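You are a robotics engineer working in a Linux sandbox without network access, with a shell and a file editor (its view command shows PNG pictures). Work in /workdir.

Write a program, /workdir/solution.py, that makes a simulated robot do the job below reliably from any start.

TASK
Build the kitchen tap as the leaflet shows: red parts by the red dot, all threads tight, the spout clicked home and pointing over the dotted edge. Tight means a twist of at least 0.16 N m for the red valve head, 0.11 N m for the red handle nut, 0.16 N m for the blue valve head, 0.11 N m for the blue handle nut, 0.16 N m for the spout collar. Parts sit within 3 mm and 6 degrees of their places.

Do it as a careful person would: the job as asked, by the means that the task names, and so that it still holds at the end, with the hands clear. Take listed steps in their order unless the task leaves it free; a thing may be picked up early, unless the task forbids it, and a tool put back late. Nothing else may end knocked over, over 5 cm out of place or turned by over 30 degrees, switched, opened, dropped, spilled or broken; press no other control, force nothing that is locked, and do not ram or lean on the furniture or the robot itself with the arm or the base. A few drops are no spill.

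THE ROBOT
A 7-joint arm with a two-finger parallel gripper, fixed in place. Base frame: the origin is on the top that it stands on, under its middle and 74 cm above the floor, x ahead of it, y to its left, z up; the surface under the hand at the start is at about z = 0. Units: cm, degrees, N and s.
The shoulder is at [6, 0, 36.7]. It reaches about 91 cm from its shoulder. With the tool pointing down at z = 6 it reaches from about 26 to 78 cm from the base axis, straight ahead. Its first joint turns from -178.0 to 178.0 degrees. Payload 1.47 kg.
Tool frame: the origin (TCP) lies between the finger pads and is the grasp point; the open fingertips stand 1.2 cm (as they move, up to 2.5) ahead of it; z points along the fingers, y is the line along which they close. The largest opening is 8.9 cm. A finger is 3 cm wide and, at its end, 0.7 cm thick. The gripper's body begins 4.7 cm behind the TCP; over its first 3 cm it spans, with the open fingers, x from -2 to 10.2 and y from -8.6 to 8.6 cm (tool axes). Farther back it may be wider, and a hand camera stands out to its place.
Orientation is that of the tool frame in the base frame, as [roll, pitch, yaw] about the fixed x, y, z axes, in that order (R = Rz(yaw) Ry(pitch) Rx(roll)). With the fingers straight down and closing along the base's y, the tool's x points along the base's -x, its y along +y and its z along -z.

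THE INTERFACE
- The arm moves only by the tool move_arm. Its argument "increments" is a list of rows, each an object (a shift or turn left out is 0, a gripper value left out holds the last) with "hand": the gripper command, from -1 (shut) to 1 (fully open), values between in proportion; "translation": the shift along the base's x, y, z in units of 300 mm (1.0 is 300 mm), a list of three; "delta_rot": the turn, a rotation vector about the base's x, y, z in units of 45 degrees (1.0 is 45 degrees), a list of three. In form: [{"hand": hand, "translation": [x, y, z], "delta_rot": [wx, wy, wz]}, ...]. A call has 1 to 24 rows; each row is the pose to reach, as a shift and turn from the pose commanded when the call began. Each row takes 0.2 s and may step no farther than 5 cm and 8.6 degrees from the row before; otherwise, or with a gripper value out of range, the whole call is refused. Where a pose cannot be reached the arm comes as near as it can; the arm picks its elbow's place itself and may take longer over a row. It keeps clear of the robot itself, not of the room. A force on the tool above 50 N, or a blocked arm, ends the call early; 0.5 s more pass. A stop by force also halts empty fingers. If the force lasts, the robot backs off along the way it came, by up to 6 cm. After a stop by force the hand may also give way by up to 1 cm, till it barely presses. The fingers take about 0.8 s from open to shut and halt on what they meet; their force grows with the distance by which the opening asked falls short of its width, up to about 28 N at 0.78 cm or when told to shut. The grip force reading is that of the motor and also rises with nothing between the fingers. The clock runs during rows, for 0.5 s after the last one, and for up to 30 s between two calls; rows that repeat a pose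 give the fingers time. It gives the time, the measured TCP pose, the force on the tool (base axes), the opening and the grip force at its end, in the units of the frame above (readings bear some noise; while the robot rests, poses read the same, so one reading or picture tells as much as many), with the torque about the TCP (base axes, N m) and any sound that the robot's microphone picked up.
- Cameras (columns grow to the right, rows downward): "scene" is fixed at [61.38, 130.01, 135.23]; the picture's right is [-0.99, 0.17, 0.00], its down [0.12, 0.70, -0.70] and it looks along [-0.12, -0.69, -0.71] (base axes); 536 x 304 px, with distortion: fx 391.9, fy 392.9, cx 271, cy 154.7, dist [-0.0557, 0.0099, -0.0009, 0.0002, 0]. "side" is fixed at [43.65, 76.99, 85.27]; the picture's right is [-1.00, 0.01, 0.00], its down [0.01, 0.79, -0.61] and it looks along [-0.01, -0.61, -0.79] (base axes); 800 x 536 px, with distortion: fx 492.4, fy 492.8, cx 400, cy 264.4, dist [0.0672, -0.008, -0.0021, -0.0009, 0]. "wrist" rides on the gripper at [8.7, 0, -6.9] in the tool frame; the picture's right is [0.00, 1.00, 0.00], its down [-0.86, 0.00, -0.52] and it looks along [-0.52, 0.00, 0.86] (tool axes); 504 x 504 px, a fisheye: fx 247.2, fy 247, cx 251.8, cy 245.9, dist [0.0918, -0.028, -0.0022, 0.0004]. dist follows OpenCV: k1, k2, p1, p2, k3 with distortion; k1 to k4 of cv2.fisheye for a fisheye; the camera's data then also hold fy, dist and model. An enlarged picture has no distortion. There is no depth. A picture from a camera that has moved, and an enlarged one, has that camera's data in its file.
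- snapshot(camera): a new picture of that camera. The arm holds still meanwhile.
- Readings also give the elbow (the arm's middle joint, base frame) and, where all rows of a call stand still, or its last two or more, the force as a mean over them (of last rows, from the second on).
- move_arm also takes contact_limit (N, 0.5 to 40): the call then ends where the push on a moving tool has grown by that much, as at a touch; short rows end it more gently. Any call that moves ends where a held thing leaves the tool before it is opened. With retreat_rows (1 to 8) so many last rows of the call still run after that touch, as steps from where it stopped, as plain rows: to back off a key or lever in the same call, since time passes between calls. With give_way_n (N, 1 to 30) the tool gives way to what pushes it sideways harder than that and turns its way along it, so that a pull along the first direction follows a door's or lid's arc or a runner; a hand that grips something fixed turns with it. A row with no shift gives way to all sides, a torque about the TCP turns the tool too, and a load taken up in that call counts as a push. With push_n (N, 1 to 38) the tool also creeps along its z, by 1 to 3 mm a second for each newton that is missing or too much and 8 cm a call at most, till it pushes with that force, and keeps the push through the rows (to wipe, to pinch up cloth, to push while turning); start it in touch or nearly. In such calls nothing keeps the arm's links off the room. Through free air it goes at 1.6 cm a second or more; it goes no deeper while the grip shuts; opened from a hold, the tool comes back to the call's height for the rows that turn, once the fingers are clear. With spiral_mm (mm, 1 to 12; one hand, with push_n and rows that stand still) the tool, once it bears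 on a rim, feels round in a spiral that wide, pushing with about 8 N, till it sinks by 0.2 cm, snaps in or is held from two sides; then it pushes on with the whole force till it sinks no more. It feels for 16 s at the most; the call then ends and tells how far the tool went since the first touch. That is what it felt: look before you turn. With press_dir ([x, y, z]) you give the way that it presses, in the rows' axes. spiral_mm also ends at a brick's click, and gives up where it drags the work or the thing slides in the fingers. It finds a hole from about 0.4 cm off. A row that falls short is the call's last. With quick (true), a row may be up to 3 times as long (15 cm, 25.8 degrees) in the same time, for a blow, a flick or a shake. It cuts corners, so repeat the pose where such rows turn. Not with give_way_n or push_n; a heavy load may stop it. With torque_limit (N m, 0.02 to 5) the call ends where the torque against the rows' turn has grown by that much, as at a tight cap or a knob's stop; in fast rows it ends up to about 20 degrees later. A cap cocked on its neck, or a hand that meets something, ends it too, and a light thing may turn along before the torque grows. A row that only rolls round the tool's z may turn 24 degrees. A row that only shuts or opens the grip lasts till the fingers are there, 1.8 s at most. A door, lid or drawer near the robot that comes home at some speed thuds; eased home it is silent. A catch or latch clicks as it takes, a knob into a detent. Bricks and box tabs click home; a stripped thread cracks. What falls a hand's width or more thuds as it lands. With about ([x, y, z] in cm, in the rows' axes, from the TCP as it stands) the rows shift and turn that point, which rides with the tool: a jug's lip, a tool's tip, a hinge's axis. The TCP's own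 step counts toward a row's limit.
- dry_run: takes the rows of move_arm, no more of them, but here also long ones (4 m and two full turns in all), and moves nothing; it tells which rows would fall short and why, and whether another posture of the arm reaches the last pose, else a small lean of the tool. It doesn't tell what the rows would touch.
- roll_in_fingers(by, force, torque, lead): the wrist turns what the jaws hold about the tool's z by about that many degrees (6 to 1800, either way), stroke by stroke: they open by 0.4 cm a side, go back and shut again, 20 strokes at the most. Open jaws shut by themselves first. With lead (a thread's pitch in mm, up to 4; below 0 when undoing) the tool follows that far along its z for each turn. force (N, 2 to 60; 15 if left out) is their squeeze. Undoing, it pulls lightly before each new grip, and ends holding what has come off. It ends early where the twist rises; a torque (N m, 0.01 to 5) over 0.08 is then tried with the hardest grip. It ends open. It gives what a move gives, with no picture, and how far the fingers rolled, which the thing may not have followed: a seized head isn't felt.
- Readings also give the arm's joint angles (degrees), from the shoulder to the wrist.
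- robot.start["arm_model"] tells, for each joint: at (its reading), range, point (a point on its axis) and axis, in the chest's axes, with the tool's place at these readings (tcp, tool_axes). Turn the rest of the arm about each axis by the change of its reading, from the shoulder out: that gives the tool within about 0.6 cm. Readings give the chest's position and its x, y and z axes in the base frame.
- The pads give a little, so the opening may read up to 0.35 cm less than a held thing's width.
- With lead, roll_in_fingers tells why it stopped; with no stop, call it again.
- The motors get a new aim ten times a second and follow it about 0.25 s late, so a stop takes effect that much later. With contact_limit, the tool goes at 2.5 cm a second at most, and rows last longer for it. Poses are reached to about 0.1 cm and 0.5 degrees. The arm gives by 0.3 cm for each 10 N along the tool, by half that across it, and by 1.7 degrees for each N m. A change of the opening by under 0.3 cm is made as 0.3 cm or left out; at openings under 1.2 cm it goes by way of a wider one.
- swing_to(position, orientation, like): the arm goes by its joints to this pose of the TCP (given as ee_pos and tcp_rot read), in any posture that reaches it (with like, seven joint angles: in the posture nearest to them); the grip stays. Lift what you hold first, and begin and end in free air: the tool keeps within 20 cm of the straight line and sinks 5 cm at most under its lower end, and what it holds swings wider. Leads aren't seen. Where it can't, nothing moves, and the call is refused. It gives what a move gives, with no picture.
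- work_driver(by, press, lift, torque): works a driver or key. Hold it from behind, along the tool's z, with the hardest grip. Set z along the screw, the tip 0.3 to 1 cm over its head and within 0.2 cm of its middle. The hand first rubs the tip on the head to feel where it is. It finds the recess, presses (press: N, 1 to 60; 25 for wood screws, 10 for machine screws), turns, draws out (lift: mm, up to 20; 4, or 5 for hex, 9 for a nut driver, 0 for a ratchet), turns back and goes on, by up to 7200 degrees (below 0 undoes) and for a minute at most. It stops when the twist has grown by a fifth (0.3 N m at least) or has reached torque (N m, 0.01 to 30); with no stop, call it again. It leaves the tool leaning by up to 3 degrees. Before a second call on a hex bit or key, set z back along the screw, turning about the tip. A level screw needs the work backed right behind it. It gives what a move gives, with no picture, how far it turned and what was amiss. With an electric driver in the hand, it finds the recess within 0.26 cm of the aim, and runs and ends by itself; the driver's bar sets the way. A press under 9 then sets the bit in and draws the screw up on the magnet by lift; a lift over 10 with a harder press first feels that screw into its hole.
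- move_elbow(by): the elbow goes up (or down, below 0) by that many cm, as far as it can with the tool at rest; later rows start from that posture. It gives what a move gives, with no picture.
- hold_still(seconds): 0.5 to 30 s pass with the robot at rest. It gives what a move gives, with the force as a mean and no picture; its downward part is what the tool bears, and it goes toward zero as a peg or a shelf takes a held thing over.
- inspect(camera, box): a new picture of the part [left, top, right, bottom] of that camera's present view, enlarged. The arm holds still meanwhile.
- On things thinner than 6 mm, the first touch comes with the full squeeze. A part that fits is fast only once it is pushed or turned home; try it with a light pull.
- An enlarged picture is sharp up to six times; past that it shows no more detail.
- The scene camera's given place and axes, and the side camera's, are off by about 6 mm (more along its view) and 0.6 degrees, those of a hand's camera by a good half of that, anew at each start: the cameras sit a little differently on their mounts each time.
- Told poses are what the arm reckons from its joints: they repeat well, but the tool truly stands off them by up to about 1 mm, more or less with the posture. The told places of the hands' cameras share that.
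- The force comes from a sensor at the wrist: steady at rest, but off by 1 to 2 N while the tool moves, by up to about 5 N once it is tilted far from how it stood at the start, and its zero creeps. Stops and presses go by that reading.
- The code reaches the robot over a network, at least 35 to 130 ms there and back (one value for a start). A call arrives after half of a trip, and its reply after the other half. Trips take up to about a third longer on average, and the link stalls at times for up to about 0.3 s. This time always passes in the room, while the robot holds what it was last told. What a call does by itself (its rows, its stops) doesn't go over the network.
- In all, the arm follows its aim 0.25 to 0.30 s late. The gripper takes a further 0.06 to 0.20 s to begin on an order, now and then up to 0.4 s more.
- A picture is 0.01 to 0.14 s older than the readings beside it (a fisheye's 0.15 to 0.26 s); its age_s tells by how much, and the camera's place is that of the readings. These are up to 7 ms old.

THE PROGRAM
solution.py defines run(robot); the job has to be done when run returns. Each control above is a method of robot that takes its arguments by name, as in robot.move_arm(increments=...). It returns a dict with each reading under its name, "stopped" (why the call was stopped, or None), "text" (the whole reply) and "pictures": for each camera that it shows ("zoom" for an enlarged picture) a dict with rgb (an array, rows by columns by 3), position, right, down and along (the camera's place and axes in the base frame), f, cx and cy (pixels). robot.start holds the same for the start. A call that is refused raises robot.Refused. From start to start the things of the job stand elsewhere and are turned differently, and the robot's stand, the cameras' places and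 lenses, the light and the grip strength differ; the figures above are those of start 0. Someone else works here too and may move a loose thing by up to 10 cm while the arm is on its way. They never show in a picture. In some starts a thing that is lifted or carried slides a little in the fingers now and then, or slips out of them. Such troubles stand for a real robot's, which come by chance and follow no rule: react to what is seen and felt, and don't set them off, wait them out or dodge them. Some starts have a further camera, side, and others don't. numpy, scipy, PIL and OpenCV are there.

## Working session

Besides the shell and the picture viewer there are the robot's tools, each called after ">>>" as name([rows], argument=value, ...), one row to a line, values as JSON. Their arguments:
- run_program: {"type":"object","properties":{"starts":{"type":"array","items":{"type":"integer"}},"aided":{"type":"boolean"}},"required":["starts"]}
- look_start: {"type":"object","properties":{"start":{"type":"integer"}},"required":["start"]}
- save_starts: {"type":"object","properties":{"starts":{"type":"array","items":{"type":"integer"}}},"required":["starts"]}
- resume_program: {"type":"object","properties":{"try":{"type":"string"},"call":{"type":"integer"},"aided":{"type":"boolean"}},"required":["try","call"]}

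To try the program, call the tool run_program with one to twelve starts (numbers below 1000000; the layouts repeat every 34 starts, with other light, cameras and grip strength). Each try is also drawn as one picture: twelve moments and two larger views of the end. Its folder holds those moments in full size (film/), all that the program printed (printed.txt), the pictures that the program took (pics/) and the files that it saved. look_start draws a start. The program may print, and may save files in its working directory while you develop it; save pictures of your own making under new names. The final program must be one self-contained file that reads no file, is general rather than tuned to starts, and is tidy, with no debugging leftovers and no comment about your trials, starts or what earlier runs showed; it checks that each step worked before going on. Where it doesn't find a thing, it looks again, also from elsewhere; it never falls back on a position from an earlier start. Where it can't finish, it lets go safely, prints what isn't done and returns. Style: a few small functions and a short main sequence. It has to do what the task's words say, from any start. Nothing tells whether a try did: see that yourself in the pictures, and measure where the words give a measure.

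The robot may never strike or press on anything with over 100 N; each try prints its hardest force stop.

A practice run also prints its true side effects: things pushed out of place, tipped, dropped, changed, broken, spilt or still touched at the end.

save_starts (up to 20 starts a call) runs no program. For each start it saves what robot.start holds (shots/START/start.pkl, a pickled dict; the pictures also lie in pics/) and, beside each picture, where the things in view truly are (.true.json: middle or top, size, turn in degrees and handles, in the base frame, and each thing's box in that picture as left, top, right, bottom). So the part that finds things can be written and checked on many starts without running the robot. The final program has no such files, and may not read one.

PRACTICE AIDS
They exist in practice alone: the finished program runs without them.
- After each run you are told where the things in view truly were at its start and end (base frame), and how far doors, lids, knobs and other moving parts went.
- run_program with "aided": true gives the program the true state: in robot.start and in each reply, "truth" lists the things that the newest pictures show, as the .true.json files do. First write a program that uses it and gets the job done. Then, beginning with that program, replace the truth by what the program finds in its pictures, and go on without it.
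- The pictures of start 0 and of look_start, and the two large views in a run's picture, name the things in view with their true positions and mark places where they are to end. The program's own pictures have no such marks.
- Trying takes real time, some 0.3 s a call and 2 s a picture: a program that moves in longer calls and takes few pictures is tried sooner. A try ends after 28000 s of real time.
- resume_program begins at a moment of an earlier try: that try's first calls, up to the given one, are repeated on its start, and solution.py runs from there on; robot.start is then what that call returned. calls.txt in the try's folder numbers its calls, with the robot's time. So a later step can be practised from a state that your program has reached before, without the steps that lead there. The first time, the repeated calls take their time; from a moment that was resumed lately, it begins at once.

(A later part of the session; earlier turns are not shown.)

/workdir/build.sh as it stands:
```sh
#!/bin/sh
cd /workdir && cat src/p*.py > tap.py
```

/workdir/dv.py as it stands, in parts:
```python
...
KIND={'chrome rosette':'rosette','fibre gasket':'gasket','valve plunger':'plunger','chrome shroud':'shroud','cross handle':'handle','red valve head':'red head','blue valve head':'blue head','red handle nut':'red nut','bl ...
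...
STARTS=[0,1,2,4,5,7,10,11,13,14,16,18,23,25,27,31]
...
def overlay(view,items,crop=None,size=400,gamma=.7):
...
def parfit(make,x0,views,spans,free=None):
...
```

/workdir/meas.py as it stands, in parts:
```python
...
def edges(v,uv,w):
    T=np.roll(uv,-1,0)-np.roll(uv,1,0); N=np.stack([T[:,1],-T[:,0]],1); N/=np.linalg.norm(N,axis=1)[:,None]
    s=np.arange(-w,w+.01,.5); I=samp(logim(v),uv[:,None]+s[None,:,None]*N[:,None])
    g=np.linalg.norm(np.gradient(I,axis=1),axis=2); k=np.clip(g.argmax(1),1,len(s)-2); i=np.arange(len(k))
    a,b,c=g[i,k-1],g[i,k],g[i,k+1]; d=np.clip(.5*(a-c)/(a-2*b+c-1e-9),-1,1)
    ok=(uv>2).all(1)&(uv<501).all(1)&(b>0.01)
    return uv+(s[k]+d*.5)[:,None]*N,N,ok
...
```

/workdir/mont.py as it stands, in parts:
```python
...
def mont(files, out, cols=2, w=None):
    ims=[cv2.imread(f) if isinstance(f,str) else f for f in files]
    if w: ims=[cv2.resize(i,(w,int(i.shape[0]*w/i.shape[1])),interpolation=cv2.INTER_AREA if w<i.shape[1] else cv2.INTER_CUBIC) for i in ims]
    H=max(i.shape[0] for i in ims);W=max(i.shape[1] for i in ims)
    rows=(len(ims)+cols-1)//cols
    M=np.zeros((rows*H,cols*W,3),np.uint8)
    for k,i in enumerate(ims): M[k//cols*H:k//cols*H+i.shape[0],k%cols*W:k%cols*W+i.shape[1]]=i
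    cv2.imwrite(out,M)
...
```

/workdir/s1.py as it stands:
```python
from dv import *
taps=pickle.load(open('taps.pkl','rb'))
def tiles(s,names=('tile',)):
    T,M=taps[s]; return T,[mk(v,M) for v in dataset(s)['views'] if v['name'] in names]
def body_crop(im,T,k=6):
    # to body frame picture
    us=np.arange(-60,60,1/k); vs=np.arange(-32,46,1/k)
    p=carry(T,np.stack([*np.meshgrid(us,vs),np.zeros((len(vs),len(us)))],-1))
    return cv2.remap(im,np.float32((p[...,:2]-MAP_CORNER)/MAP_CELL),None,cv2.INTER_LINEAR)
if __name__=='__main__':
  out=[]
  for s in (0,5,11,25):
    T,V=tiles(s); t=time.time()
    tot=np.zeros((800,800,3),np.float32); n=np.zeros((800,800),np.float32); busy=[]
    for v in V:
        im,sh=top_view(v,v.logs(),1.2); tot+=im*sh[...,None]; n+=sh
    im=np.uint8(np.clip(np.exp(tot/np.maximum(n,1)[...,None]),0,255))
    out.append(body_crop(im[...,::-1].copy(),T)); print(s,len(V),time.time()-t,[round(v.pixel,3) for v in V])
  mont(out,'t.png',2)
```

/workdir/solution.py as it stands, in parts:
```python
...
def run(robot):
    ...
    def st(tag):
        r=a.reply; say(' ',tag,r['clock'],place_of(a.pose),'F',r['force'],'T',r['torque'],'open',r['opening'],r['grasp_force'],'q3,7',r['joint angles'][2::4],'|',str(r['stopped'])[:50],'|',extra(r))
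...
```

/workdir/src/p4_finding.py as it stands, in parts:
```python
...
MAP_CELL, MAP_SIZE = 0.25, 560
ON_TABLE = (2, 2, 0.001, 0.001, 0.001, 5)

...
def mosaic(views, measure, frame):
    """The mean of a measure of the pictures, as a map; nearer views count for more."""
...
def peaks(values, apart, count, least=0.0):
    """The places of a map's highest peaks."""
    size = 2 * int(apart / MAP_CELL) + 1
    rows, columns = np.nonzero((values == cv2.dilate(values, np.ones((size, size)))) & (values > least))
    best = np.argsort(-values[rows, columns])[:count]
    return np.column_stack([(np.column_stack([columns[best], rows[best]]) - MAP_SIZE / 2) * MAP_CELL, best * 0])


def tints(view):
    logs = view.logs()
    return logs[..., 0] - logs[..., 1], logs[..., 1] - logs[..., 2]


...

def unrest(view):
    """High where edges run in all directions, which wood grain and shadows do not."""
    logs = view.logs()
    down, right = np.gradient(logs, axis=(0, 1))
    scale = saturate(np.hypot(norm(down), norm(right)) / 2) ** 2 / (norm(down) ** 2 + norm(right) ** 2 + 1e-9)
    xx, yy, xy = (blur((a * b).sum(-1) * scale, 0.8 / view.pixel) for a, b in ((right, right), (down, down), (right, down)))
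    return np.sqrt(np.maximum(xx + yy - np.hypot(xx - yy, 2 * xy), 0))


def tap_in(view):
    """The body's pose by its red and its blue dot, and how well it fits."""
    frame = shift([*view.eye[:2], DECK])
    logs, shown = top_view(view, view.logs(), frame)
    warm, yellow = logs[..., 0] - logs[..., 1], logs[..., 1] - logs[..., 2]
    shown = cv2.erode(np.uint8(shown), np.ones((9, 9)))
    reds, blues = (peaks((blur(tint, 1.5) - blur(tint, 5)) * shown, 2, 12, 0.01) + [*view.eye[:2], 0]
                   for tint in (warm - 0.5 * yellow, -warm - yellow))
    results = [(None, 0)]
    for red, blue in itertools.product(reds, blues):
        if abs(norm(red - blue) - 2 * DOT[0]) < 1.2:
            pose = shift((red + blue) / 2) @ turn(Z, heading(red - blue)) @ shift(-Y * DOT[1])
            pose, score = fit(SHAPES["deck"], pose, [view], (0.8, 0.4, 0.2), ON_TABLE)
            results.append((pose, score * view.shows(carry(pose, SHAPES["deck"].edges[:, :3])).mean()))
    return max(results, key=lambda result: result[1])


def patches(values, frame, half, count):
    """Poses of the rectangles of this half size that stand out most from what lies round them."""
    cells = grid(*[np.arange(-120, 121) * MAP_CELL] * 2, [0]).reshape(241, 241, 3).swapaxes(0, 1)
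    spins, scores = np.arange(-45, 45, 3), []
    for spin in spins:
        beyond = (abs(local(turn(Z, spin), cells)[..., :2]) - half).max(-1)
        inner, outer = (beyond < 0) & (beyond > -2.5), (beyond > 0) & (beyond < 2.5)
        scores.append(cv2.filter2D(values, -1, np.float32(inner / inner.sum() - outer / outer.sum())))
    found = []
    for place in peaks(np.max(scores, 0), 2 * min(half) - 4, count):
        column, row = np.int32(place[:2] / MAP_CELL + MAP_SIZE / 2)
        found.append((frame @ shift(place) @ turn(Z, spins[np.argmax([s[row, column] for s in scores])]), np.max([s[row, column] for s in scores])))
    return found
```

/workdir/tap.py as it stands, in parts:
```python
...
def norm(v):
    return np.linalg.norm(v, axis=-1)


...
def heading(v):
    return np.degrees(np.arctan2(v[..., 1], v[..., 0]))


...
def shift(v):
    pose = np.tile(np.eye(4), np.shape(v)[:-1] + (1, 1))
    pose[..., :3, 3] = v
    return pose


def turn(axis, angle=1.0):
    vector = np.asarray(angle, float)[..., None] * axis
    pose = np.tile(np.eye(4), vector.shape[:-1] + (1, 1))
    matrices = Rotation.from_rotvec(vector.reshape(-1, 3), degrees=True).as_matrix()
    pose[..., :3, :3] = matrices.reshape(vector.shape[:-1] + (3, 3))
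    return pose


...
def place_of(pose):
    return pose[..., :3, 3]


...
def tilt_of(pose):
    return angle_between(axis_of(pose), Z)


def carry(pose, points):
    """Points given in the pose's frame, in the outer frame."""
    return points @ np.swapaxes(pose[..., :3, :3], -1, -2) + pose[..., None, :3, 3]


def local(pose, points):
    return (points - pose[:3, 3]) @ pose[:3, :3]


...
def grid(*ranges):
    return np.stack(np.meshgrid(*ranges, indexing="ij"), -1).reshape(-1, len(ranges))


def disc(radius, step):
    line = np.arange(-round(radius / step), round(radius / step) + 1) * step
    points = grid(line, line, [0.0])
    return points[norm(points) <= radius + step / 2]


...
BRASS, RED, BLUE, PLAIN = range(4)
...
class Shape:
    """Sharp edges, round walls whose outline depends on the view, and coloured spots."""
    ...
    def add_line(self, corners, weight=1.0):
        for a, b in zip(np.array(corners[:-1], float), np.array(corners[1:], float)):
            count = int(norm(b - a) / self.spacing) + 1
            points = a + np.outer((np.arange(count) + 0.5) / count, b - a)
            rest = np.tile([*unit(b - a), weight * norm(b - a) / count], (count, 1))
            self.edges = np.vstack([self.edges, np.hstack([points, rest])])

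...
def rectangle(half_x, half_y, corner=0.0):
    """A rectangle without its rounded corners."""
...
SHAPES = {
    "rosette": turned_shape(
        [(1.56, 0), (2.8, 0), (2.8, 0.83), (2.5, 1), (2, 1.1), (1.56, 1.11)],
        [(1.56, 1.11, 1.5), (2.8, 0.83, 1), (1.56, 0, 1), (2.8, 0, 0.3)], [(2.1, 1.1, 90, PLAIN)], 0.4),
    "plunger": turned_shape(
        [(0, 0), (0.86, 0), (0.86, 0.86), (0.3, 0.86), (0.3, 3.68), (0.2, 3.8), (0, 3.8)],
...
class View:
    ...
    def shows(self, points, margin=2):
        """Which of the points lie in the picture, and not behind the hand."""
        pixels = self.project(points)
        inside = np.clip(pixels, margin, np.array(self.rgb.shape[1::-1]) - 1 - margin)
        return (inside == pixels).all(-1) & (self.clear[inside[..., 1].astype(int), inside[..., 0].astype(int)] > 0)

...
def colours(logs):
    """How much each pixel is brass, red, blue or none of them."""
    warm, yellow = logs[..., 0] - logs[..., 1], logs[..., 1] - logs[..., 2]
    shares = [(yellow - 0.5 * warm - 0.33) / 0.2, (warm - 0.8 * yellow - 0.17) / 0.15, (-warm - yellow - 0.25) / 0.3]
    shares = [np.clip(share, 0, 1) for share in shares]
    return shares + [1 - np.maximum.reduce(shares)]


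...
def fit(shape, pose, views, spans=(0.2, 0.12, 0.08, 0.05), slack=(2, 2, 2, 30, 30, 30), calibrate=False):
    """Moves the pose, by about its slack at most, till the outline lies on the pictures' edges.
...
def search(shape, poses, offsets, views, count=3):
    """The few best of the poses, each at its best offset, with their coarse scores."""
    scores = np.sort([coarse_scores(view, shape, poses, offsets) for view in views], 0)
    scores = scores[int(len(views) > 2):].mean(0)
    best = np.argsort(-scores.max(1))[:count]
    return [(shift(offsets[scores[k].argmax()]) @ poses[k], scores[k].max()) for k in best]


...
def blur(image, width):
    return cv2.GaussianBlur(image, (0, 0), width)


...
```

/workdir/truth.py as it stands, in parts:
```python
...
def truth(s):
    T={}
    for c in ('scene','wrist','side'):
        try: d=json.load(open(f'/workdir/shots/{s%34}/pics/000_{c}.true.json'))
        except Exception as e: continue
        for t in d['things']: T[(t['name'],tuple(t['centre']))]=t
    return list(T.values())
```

View /workdir/t.png

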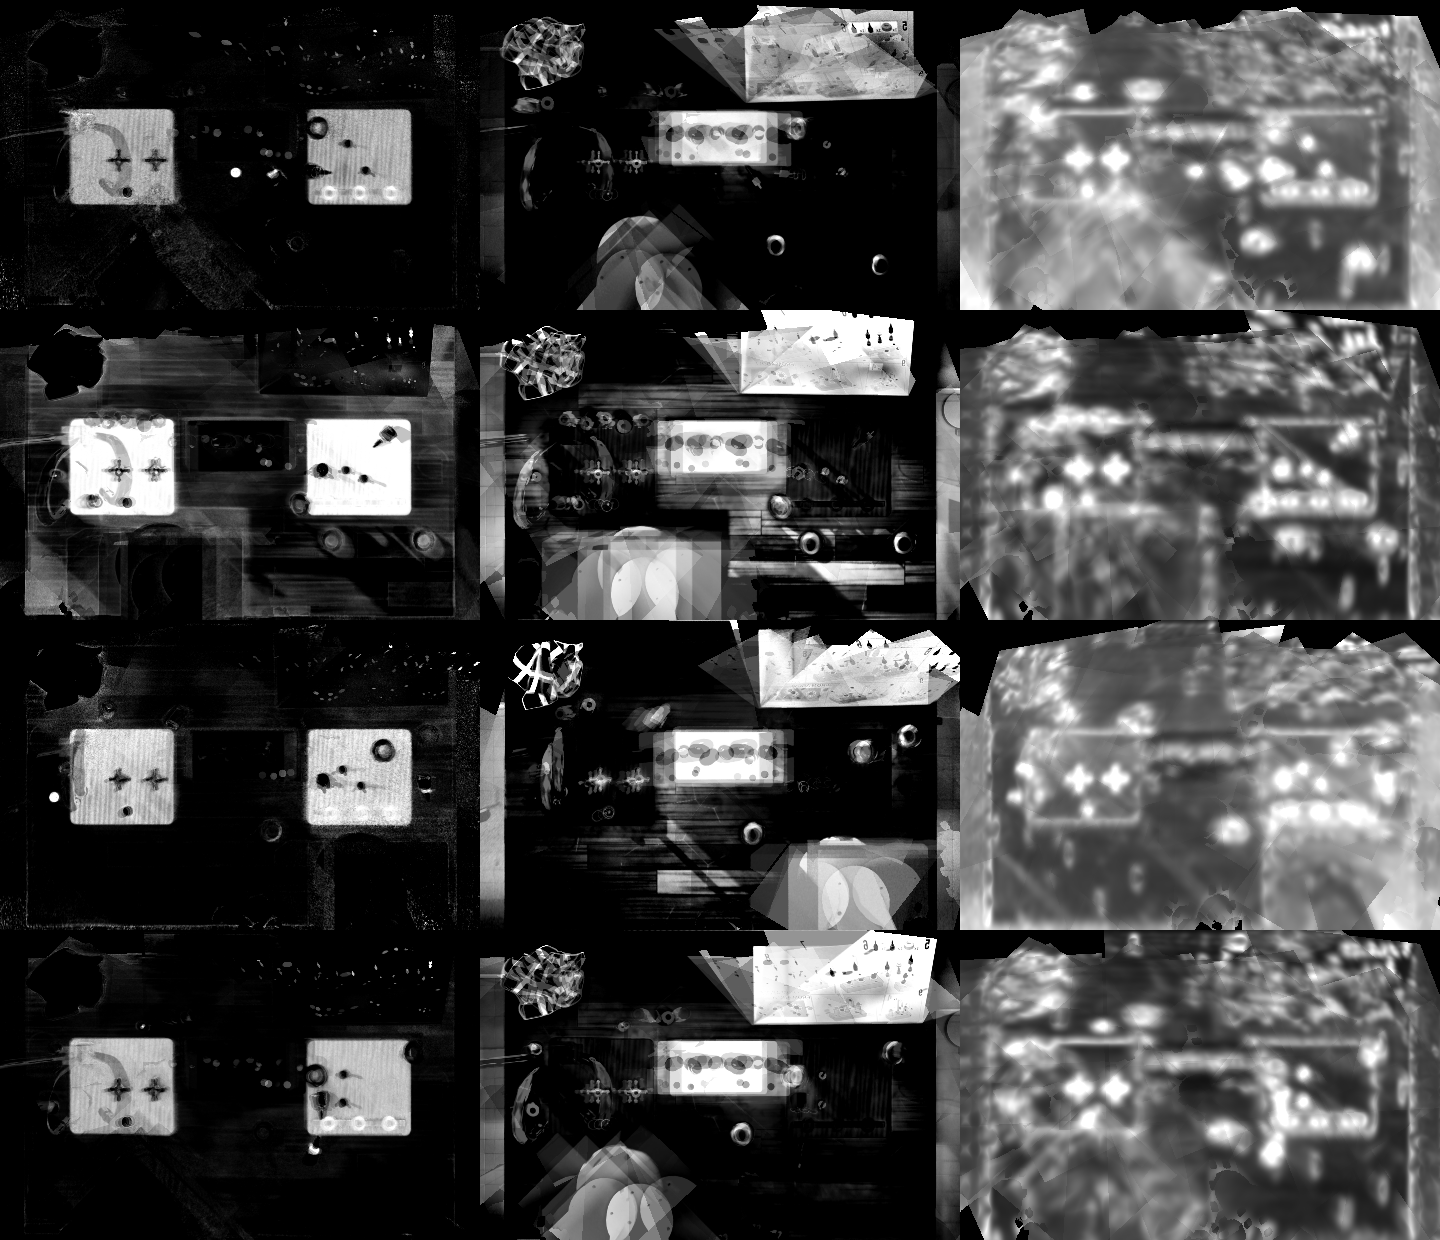

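```bash
cd /workdir && ./py - <<'E'
p='src/p4_finding.py'; s=open(p).read()
i=s.index('def patches')
s=s[:i]+'''def patches(values, frame, half, count):
    """Poses of the rectangles of this half size that stand out most from what lies before and beside them."""
    cells = grid(*[np.arange(-120, 121) * MAP_CELL] * 2, [0]).reshape(241, 241, 3).swapaxes(0, 1)
    best, spins = np.zeros((2, MAP_SIZE, MAP_SIZE), np.float32)
    for spin in range(-30, 31, 2):
        own = local(turn(Z, spin), cells)[..., :2]
        beyond = (abs(own) - half).max(-1)
        inner, outer = (beyond < 0) & (beyond > -2.5), (beyond > 0) & (beyond < 2.5) & (own[..., 1] > -half[1])
        score = cv2.filter2D(values, -1, np.float32(inner / inner.sum() - outer / outer.sum()))
        best, spins = np.maximum(best, score), np.where(score > best, spin, spins)
    return [frame @ shift(place) @ turn(Z, spins[cell_of(place)]) for place in peaks(best, 20, count, 0.2)]
'''
s=s.replace('''def tints(view):''','''def cell_of(place):
    return tuple(np.clip(np.round(place[..., 1::-1] / MAP_CELL + MAP_SIZE / 2), 0, MAP_SIZE - 1).astype(int).T)


def tints(view):''')
open(p,'w').write(s)
E
./build.sh; cat > s2.py <<'E'
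from s1 import *
def leaf(x):
    sh=Shape(.5); w,a,L=x[0],x[1]*10,x[2]; top=np.array([0,-np.sin(np.radians(a)),np.cos(np.radians(a))])*L
    sh.add_line([-X*w+top,-X*w,X*w,X*w+top,-X*w+top]); return sh
out=[]; res={}
for s in STARTS:
    T,V=tiles(s); t=time.time(); Ti=np.linalg.inv(T); V2=tiles(s,('body',))[1]
    w=mosaic(V,darker_wood,T@shift(Z*1.2)); p=mosaic(V,paper,T)
    B=patches(w,T@shift(Z*1.2),(13,11.75),2); r=[]
    for P in B:
        mk_=lambda x:(rectangle(x[0],x[1],1.5),P@shift([x[2],x[3],x[5]])@turn(Z,x[4]*5))
        x=parfit(mk_,[13,11.75,0,0,0,0],V,(.4,.2,.1)); r.append(x)
    p[280-30:,:]=0
    L,=patches(p,T,(21.5,1.25),1); L=L@shift(Y*1.25)
    mk2=lambda x:(leaf(x),L@shift([x[3],x[4],0])@turn(Z,x[5]*5))
    x=parfit(mk2,[21.5,2.5,30,0,0,0],V+V2,(1.5,1,.5,.25))
    print(s,r[0],r[1],'leaf',place_of(Ti@L)[:2],round(heading((Ti@L)[:3,0])),x)
    if s in(0,4,11,25):
        for v in sorted(V+V2,key=lambda v:-v.shows(carry(L,leaf(x).edges[:,:3])).mean())[:2]: out.append(overlay(v,[mk2(x)]))
mont(out,'t.png',4)
E
./py s2.py
```

```text
0 [13.01 11.98  0.08  0.01  0.   -0.19] [12.98 11.95  0.08 -0.02 -0.01 -0.24] leaf [27.75 -7.75] 0 [21.11  2.92 30.   -0.44  0.32 -0.3 ]
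1 [12.96 11.9  -0.13 -0.11 -0.   -0.04] [13.1  11.95  0.15  0.22  0.   -0.26] leaf [ 28.   -11.75] 0 [21.01  2.73 30.   -0.36 -0.06  0.09]
2 [12.99 12.01 -0.02  0.11  0.02 -0.18] [12.98 11.94  0.04 -0.12 -0.01 -0.2 ] leaf [ 24.62 -10.51] 6 [21.07  2.73 30.   -0.56 -0.05  0.18]
4 [12.97 11.94 -0.07 -0.22 -0.01 -0.05] [12.95 11.69  0.12 -0.07  0.01  0.05] leaf [ 26.25 -11.5 ] 0 [21.02  2.81 30.   -0.44 -0.01  0.16]
5 [12.94 11.95 -0.09 -0.05 -0.18 -0.11] [12.97 11.91  0.03 -0.26 -0.   -0.06] leaf [28.25 -9.25] 0 [21.24  2.85 30.   -0.29  0.02  0.04]
7 [12.95 11.93  0.14  0.03 -0.   -0.12] [12.98 11.93  0.02 -0.16 -0.01 -0.06] leaf [ -2.5  -32.25] 0 [21.38  3.51 30.   -0.12  0.11  0.02]
10 [12.98 11.98  0.21  0.01  0.   -0.13] [12.93 11.82 -0.01 -0.22 -0.24 -0.08] leaf [27.25 -9.25] 0 [21.12  2.88 30.   -0.05 -0.07 -0.14]
11 [12.96 11.96 -0.04  0.06  0.01 -0.16] [12.99 11.92 -0.19 -0.06  0.   -0.19] leaf [ 31.25 -11.  ] 0 [21.3   3.01 30.   -0.3   0.   -0.19]
13 [13.08 12.07  0.09 -0.08  0.26 -0.38] [12.98 11.95 -0.02 -0.08 -0.02 -0.18] leaf [ 28.62 -10.01] 6 [21.1   2.65 30.   -0.05 -0.03 -0.03]
14 [12.98 11.94  0.    0.07 -0.01 -0.19] [12.96 11.91  0.02 -0.21  0.03 -0.21] leaf [ 30.79 -10.  ] -2 [21.05  3.   30.   -0.1  -0.02 -0.12]
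16 [12.97 12.   -0.18 -0.12 -0.01 -0.18] [12.96 11.94 -0.06 -0.25  0.   -0.07] leaf [ 27.75 -12.  ] 0 [21.24  2.96 30.   -0.87  0.04  0.14]
18 [12.99 12.    0.18 -0.   -0.   -0.13] [12.98 11.52  0.04  0.01  0.04 -0.1 ] leaf [29.54 -8.  ] -2 [21.11  2.89 30.   -0.58  0.03  0.17]
23 [12.99 11.97  0.04 -0.13 -0.15 -0.13] [12.94 11.9  -0.14  0.15  0.03 -0.03] leaf [  3.79 -33.25] -2 [21.14  2.74 30.   -0.36  0.43 -0.06]
25 [13.11 12.01  0.15  0.    0.   -0.37] [12.97 11.99  0.03 -0.07 -0.01 -0.11] leaf [ -2.75 -32.75] 0 [22.17  3.22 30.    0.67  0.24  0.02]
27 [12.98 11.99 -0.01 -0.    0.   -0.1 ] [12.97 11.97 -0.15 -0.16 -0.   -0.14] leaf [ 27.79 -12.75] -2 [21.41  2.79 30.    0.09  0.08 -0.07]
31 [12.95 11.9   0.14 -0.01 -0.01 -0.06] [12.93 11.51  0.03 -0.08 -0.19  0.07] leaf [ 25.84 -12.25] -4 [21.08  2.93 30.   -0.16  0.01 -0.05]
```

View /workdir/t.png

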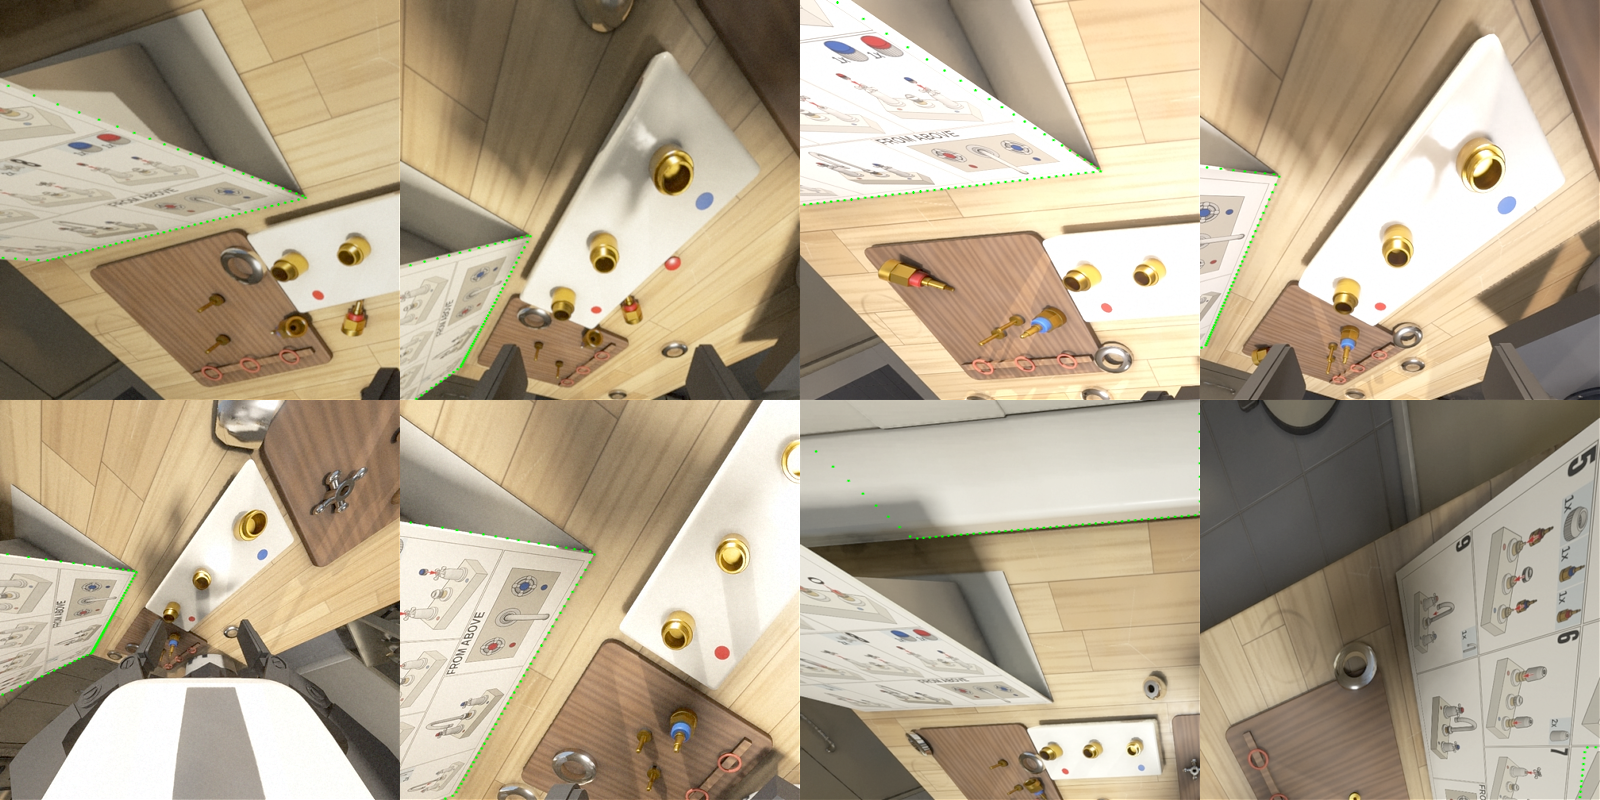

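```bash
cd /workdir && cat > s2.py <<'E'
from s1 import *
out=[]
for s,u,v,a in((0,27.3,-7.45,-1.5),(4,25.8,-11.5,.8),(11,31,-11,-1)):
    T=taps[s][0]; st=pickle.load(open(f'shots/{s}/start.pkl','rb'))
    for c in ('side','scene'):
        if c not in st['pictures']: continue
        p=st['pictures'][c]; A=np.array([p['right'],p['down'],p['along']]); L=T@shift([u,v,0])@turn(Z,a)
        im=cv2.resize(p['rgb'][...,::-1],None,fx=2,fy=2)
        pts=np.array([[x,-l*np.sin(.51),l*np.cos(.51)] for x in(-21,21) for l in range(0,45,5)]+[[x,-17,0] for x in (-21,21)])
        q=(carry(L,pts)-p['position'])@A.T; uv=cv2.projectPoints(q,np.zeros(3),np.zeros(3),np.array([[p['f'],0,p['cx']],[0,p['fy'],p['cy']],[0,0,1.]]),np.array(p['dist']))[0][:,0]*2
        for w in uv: cv2.circle(im,tuple(np.int32(w)),3,(0,0,255),-1)
        c0=np.int32(np.clip(uv.mean(0)-250,0,np.array(im.shape[1::-1])-500)); out.append(im[c0[1]:c0[1]+500,c0[0]:c0[0]+500])
mont(out,'t.png',3)
E
./py s2.py
```

```text
(no output)
```

View /workdir/t.png

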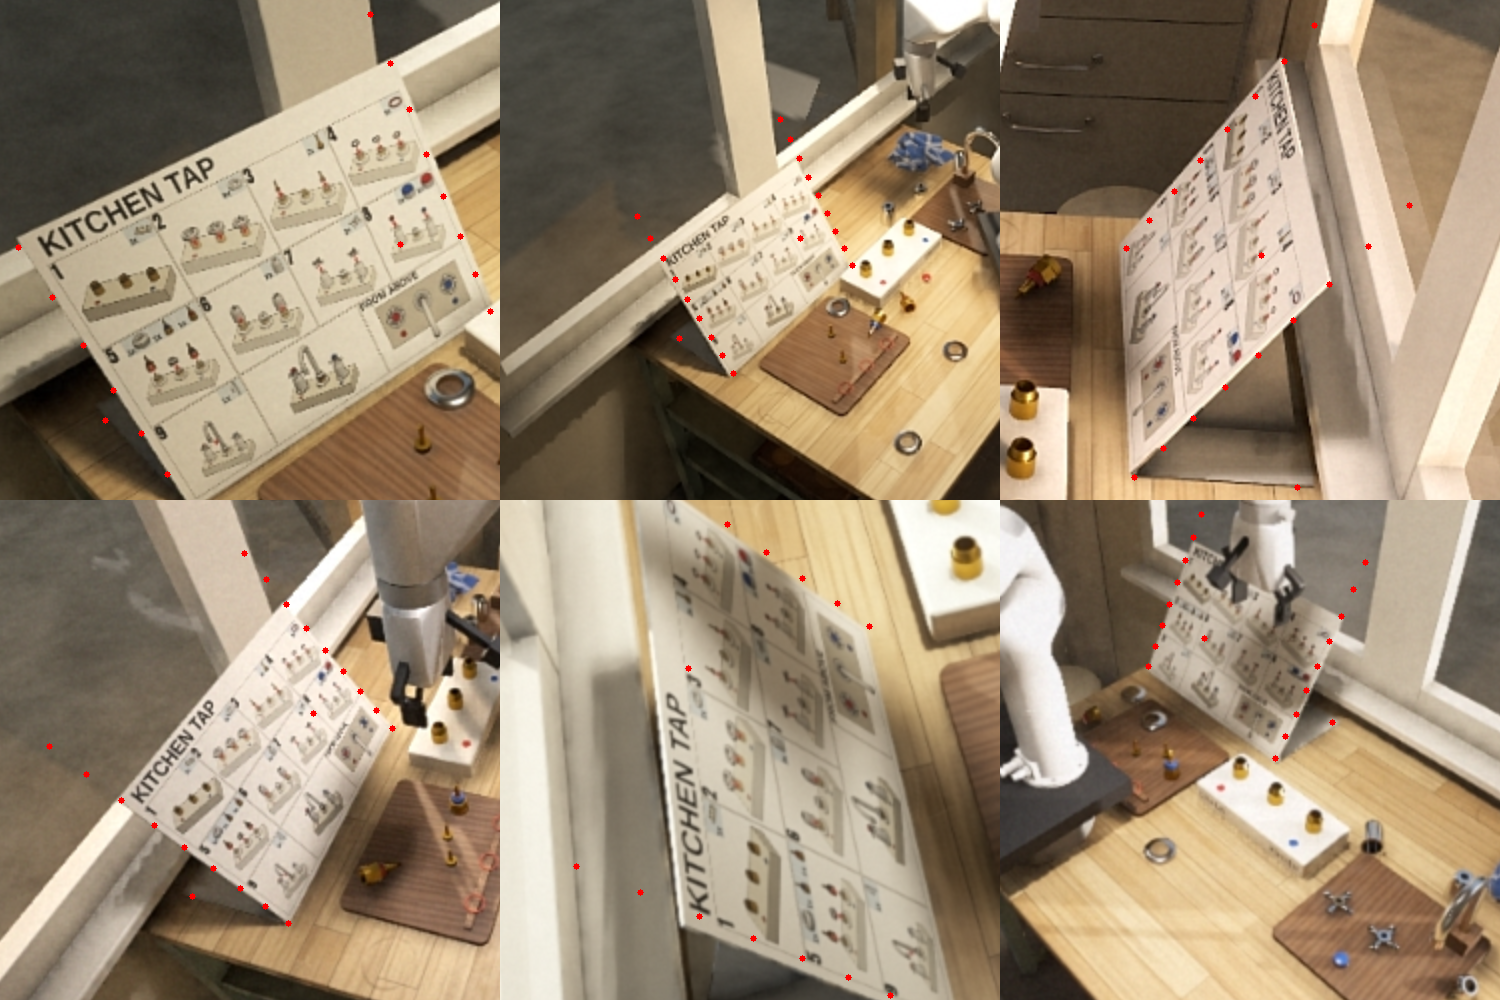

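```bash
cd /workdir && cat > s3.py <<'E'
from s1 import *
def variant(c,sig,sat,width,power):
    def f(view):
        z=min(1,view.pixel/0.12)
        small=cv2.resize(view.rgb,None,fx=z,fy=z,interpolation=cv2.INTER_AREA)
        logs=np.log(blur(np.float32(small),sig)+c)
        down,right=np.gradient(logs,axis=(0,1))
        xx,yy,xy=((a*b).sum(-1) for a,b in((right,right),(down,down),(right,down)))
        e=xx+yy+1e-9; k=(e/(e+sat**2))**power/e
        xx,yy,xy=(blur(m*k,width/view.pixel*z) for m in(xx,yy,xy))
        return cv2.resize(np.sqrt(np.maximum(xx+yy-np.hypot(xx-yy,2*xy),0)),view.rgb.shape[1::-1])
    return f
VAR=[(8,.7,.08,.8,1),(30,.7,.08,.8,1),(30,.7,.15,.8,1),(30,.7,.15,.6,1),(30,.7,.08,.7,2),(60,.7,.1,.7,1),(60,.7,.06,.7,2),(30,1,.08,.7,2)]
R={k:[] for k in VAR}
for s in (0,4,11,25,7,16,2,31):
    T,V=tiles(s); tr=truth(s); P=local(T,np.array([t['centre'] for t in tr]))
    for k in VAR:
        u=mosaic(V,variant(*k),T@shift(Z*1.5)); area=u[280-30:280+140,280-205:280+205]
        m=cv2.dilate(u,np.ones((9,9)))
        R[k]+=[((area>m[cell_of(p)]).sum()/16,s,t['name']) for p,t in zip(P,tr)]
for k in VAR:
    r=sorted(R[k])[::-1]; print(k,[(int(a),b,c[-9:]) for a,b,c in r[:5]],int(np.median([x[0] for x in r])))
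E
./py s3.py
```

```text
(8, 0.7, 0.08, 0.8, 1) [(594, 16, 'me shroud'), (384, 11, 'me shroud'), (231, 0, 'me shroud'), (126, 11, 'e rosette'), (125, 2, 'e rosette')] 31
(30, 0.7, 0.08, 0.8, 1) [(531, 16, 'me shroud'), (362, 11, 'me shroud'), (204, 0, 'me shroud'), (106, 2, 'e rosette'), (106, 2, 'e rosette')] 28
(30, 0.7, 0.15, 0.8, 1) [(459, 16, 'me shroud'), (344, 11, 'me shroud'), (192, 0, 'me shroud'), (166, 2, 're gasket'), (145, 31, 're gasket')] 27
(30, 0.7, 0.15, 0.6, 1) [(617, 16, 'me shroud'), (408, 11, 'me shroud'), (174, 4, 'e rosette'), (152, 31, 'e rosette'), (150, 4, 'me shroud')] 18
(30, 0.7, 0.08, 0.7, 2) [(530, 16, 'me shroud'), (361, 11, 'me shroud'), (166, 0, 'me shroud'), (151, 4, 'e rosette'), (140, 31, 'e rosette')] 22
(60, 0.7, 0.1, 0.7, 1) [(518, 16, 'me shroud'), (346, 11, 'me shroud'), (187, 0, 'me shroud'), (131, 2, 'e rosette'), (127, 4, 'me shroud')] 22
(60, 0.7, 0.06, 0.7, 2) [(514, 16, 'me shroud'), (327, 11, 'me shroud'), (179, 0, 'me shroud'), (136, 31, 'e rosette'), (133, 4, 'e rosette')] 22
(30, 1, 0.08, 0.7, 2) [(464, 16, 'me shroud'), (347, 11, 'me shroud'), (170, 2, 're gasket'), (150, 0, 'me shroud'), (145, 31, 're gasket')] 22
```

```bash
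cd /workdir && ./py - <<'E'
p='src/p4_finding.py'; s=open(p).read()
i=s.index('def unrest'); j=s.index('def tap_in')
s=s[:i]+'''def blue_cloth(view):
    return colours(view.logs())[BLUE]


def unrest(view):
    """High where edges run in all directions, which wood grain and shadows do not."""
    down, right = np.gradient(np.log(blur(np.float32(view.rgb), 0.1 / view.pixel) + 50), axis=(0, 1))
    xx, yy, xy = ((a * b).sum(-1) for a, b in ((right, right), (down, down), (right, down)))
    scale = 1 / (xx + yy + (0.7 * view.pixel) ** 2)
    xx, yy, xy = (blur(product * scale, 0.8 / view.pixel) for product in (xx, yy, xy))
    return np.sqrt(np.maximum(xx + yy - np.hypot(xx - yy, 2 * xy), 0))


'''+s[j:]
s+='''

def resting(name, floors):
    """The ways in which a part may stand, lean or lie over the origin, on floors of these heights."""
    radius, height = np.array([p[:2] for p in SHAPES[name].profile]).T
    poses = []
    for tilt, floor in itertools.product(TILTS[name.split()[-1]], floors):
        rise = floor + (radius * np.sin(np.radians(tilt)) - height * np.cos(np.radians(tilt))).max()
        step = 360 if tilt % 180 == 0 else 15 if radius.max() < height.max() else 45
        for bearing, spin in itertools.product(range(0, 360, step), range(0, 90, 10 if name == "handle" else 90)):
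            poses.append(shift(Z * rise) @ turn(Z, bearing) @ turn(Y, tilt) @ turn(Z, spin))
    return np.array(poses)


def refine(shape, pose, views, reach, swing):
    """The best pose within this reach and swing of the given one, and how well it fits."""
    spins = grid(*[np.linspace(-swing, swing, 5)] * 2, [0] if shape.round_about_z else [-swing / 2, 0, swing / 2])
    offsets = grid(*[np.linspace(-reach, reach, 9)] * 3)
    found = search(shape, pose @ turn(spins), offsets[norm(offsets) <= reach * 1.1], views, 2)
    return max((fit(shape, pose, views) for pose, _ in found), key=lambda result: result[1])


def views_of(place, views, count=3):
    """The sharpest few of the views that show all round the place, one from each viewpoint."""
    chosen = []
    for view in sorted(views, key=lambda view: norm(view.eye - place) / view.f):
        if view.shows(place + disc(2.5, 2.5)).all() and all(norm(view.eye - other.eye) > 3 for other in chosen):
            chosen.append(view)
    return chosen[:count]


def recognise(place, names, floors, views, reach=2.2):
    """Which of the named parts lie at about this place: their names, poses and scores, the best first."""
    guesses = []
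    for name in names:
        poses = shift(place * [1, 1, 0]) @ resting(name, floors)
        guesses += [(score, name, pose) for pose, score in search(SHAPES[name], poses, disc(reach, 0.16), views, 2)]
    guesses.sort(key=lambda guess: -guess[0])
    found = [(name, *refine(SHAPES[name], pose, views, 0.5, 8), score) for score, name, pose in guesses[:6] if score > 0.25]
    return sorted(found, key=lambda result: -result[2])
'''
s=s.replace('''ON_TABLE = (2''','''TILTS = {"rosette": (0, 12, 22, 180), "plunger": (0, 95), "gasket": (0, 20), "head": (0, 92, 106),
         "collar": (0, 25, 90, 180), "shroud": (0, 20, 92, 180), "handle": (0, 180), "nut": (0, 38, 90, 180)}
ON_TABLE = (2''')
open(p,'w').write(s)
E
./build.sh; cat > s4.py <<'E'
from s1 import *
NAMES=[n for n in SHAPES if n not in('spout','deck','sockets')]
for s in map(int,sys.argv[1:]):
    T,V=tiles(s); tr=truth(s); t0=time.time()
    for t in tr:
        c=np.array(t['centre']); vs=views_of(c,V); t1=time.time()
        if not vs: print(s,t['name'],'no views'); continue
        r=recognise(c+[.8,-.7,0],NAMES,(0,1.2,2) if 'gasket' in t['name'] else (0,1.2),vs); k=KIND[t['name']]
        good=[x for x in r if x[0]==k]; bad=[x for x in r if x[0]!=k]
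        g=good[0] if good else None
        print(s,k,len(vs),t['tilt'],'|',(round(g[2],2),round(float(g[3]),2),round(norm(place_of(g[1])-c),2),round(tilt_of(g[1]))) if g else None,'|',(bad[0][0],round(bad[0][2],2),round(float(bad[0][3]),2)) if bad else None,round(time.time()-t1,1))
E
./py s4.py 0 11 | sed 's/np.float64//g'
```

```text
0 rosette 3 0 | (0.45, 0.79, (0.25), 3) | ('collar', 0.35, 0.73) 4.0
0 gasket 3 0 | (0.48, 0.76, (0.35), 6) | ('red nut', 0.3, 0.66) 3.0
0 rosette 3 0 | (0.59, 0.83, (0.24), 3) | ('collar', 0.26, 0.64) 2.7
0 gasket 3 0 | (0.5, 0.74, (0.26), 11) | ('red nut', 0.39, 0.65) 2.4
0 rosette 3 0 | (0.52, 0.86, (0.33), 2) | ('collar', 0.35, 0.69) 2.8
0 gasket 3 0 | (0.49, 0.78, (0.31), 11) | ('red nut', 0.44, 0.68) 3.4
0 plunger 3 0 | (0.5, 0.8, (0.24), 2) | ('shroud', 0.18, 0.43) 2.2
0 shroud 3 0 | (0.52, 0.74, (0.19), 4) | ('collar', 0.37, 0.64) 3.0
0 handle 3 0 | (0.48, 0.72, (0.21), 7) | ('collar', 0.24, 0.56) 2.6
0 plunger 3 0 | (0.38, 0.7, (0.22), 0) | ('red nut', 0.19, 0.52) 2.2
0 shroud 3 21 | (0.56, 0.72, (0.22), 22) | ('collar', 0.39, 0.65) 3.1
0 handle 3 0 | (0.35, 0.66, (0.18), 9) | ('collar', 0.23, 0.58) 2.7
0 red head 3 98 | (0.47, 0.61, (0.23), 97) | ('shroud', 0.34, 0.57) 2.4
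0 red nut 3 0 | (0.58, 0.79, (0.24), 10) | ('collar', 0.4, 0.47) 2.3
0 blue head 3 106 | (0.54, 0.59, (0.14), 106) | ('shroud', 0.49, 0.58) 2.5
0 blue nut 3 0 | (0.42, 0.78, (0.13), 3) | ('collar', 0.2, 0.55) 2.5
11 rosette 3 0 | (0.5, 0.83, (0.22), 2) | ('collar', 0.38, 0.69) 3.5
11 gasket 3 0 | (0.57, 0.82, (0.13), 3) | ('red nut', 0.35, 0.66) 4.3
11 rosette 2 0 | (0.46, 0.8, (0.15), 10) | ('shroud', 0.41, 0.6) 2.1
11 gasket 3 0 | (0.61, 0.84, (0.14), 2) | ('red nut', 0.39, 0.69) 3.8
11 rosette 3 0 | (0.54, 0.79, (0.13), 2) | ('shroud', 0.29, 0.66) 3.5
11 gasket 2 0 | (0.51, 0.82, (0.06), 5) | ('red nut', 0.35, 0.68) 2.4
11 plunger 3 0 | (0.42, 0.79, (0.15), 2) | ('shroud', 0.37, 0.56) 3.2
11 shroud 3 0 | (0.5, 0.75, (0.56), 11) | ('red nut', 0.27, 0.63) 3.9
11 handle 3 0 | (0.53, 0.72, (0.1), 3) | ('red nut', 0.38, 0.64) 3.6
11 plunger 2 0 | (0.41, 0.77, (0.09), 3) | ('collar', 0.28, 0.5) 1.8
11 shroud 3 92 | (0.49, 0.73, (0.21), 88) | ('collar', 0.59, 0.72) 3.2
11 handle 2 0 | (0.53, 0.69, (0.23), 8) | ('collar', 0.24, 0.53) 1.9
11 red head 3 98 | (0.46, 0.63, (0.14), 99) | ('shroud', 0.29, 0.6) 2.8
11 red nut 3 0 | (0.77, 0.77, (0.34), 16) | ('collar', 0.4, 0.5) 3.3
11 blue head 3 0 | (0.4, 0.67, (0.22), 6) | ('shroud', 0.26, 0.62) 2.9
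11 blue nut 3 0 | (0.53, 0.8, (0.12), 13) | ('handle', 0.24, 0.48) 2.9
```

```bash
cd /workdir && cat > s5.py <<'E'
from s1 import *
import cProfile,pstats
NAMES=[n for n in SHAPES if n not in('spout','deck','sockets')]
s=0;T,V=tiles(s); tr=truth(s)
def go():
  for t in tr[:10]:
    c=np.array(t['centre']); recognise(c+[.8,-.7,0],NAMES,(0,1.2),views_of(c,V))
cProfile.run('go()','/tmp/prof'); pstats.Stats('/tmp/prof').sort_stats('cumtime').print_stats(18)
print({n:len(resting(n,(0,))) for n in NAMES},cv2.getNumThreads())
E
./py s5.py | cut -c1-130 | tail -26
```

```text
   Ordered by: cumulative time
   List reduced from 235 to 18 due to restriction <18>

   ncalls  tottime  percall  cumtime  percall filename:lineno(function)
        1    0.000    0.000   32.343   32.343 {built-in method builtins.exec}
        1    0.000    0.000   32.343   32.343 <string>:1(<module>)
        1    0.001    0.001   32.343   32.343 /workdir/s5.py:5(go)
       10    0.011    0.001   32.294    3.229 /workdir/tap.py:618(recognise)
      160    0.113    0.001   19.942    0.125 /workdir/tap.py:478(search)
      480    8.276    0.017   19.444    0.041 /workdir/tap.py:455(coarse_scores)
       60    0.006    0.000   13.626    0.227 /workdir/tap.py:601(refine)
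       60    0.001    0.000   11.685    0.195 {built-in method builtins.max}
      180    0.004    0.000   11.684    0.065 /workdir/tap.py:606(<genexpr>)
      120    0.424    0.004   11.680    0.097 /workdir/tap.py:395(fit)
     1800    0.639    0.000    8.276    0.005 /workdir/tap.py:372(edges_in)
     2456    0.787    0.000    7.332    0.003 /workdir/tap.py:162(outline)
     3472    2.153    0.001    4.855    0.001 /workdir/tap.py:153(hidden)
       16    1.505    0.094    4.272    0.267 /workdir/tap.py:346(coarse)
    40190    0.099    0.000    3.669    0.000 /workdir/tap.py:18(norm)
    68446    2.869    0.000    2.869    0.000 {method 'reduce' of 'numpy.ufunc' objects}


{'rosette': 18, 'plunger': 25, 'gasket': 9, 'red head': 49, 'blue head': 49, 'collar': 18, 'shroud': 50, 'handle': 18, 'red nut': 
```

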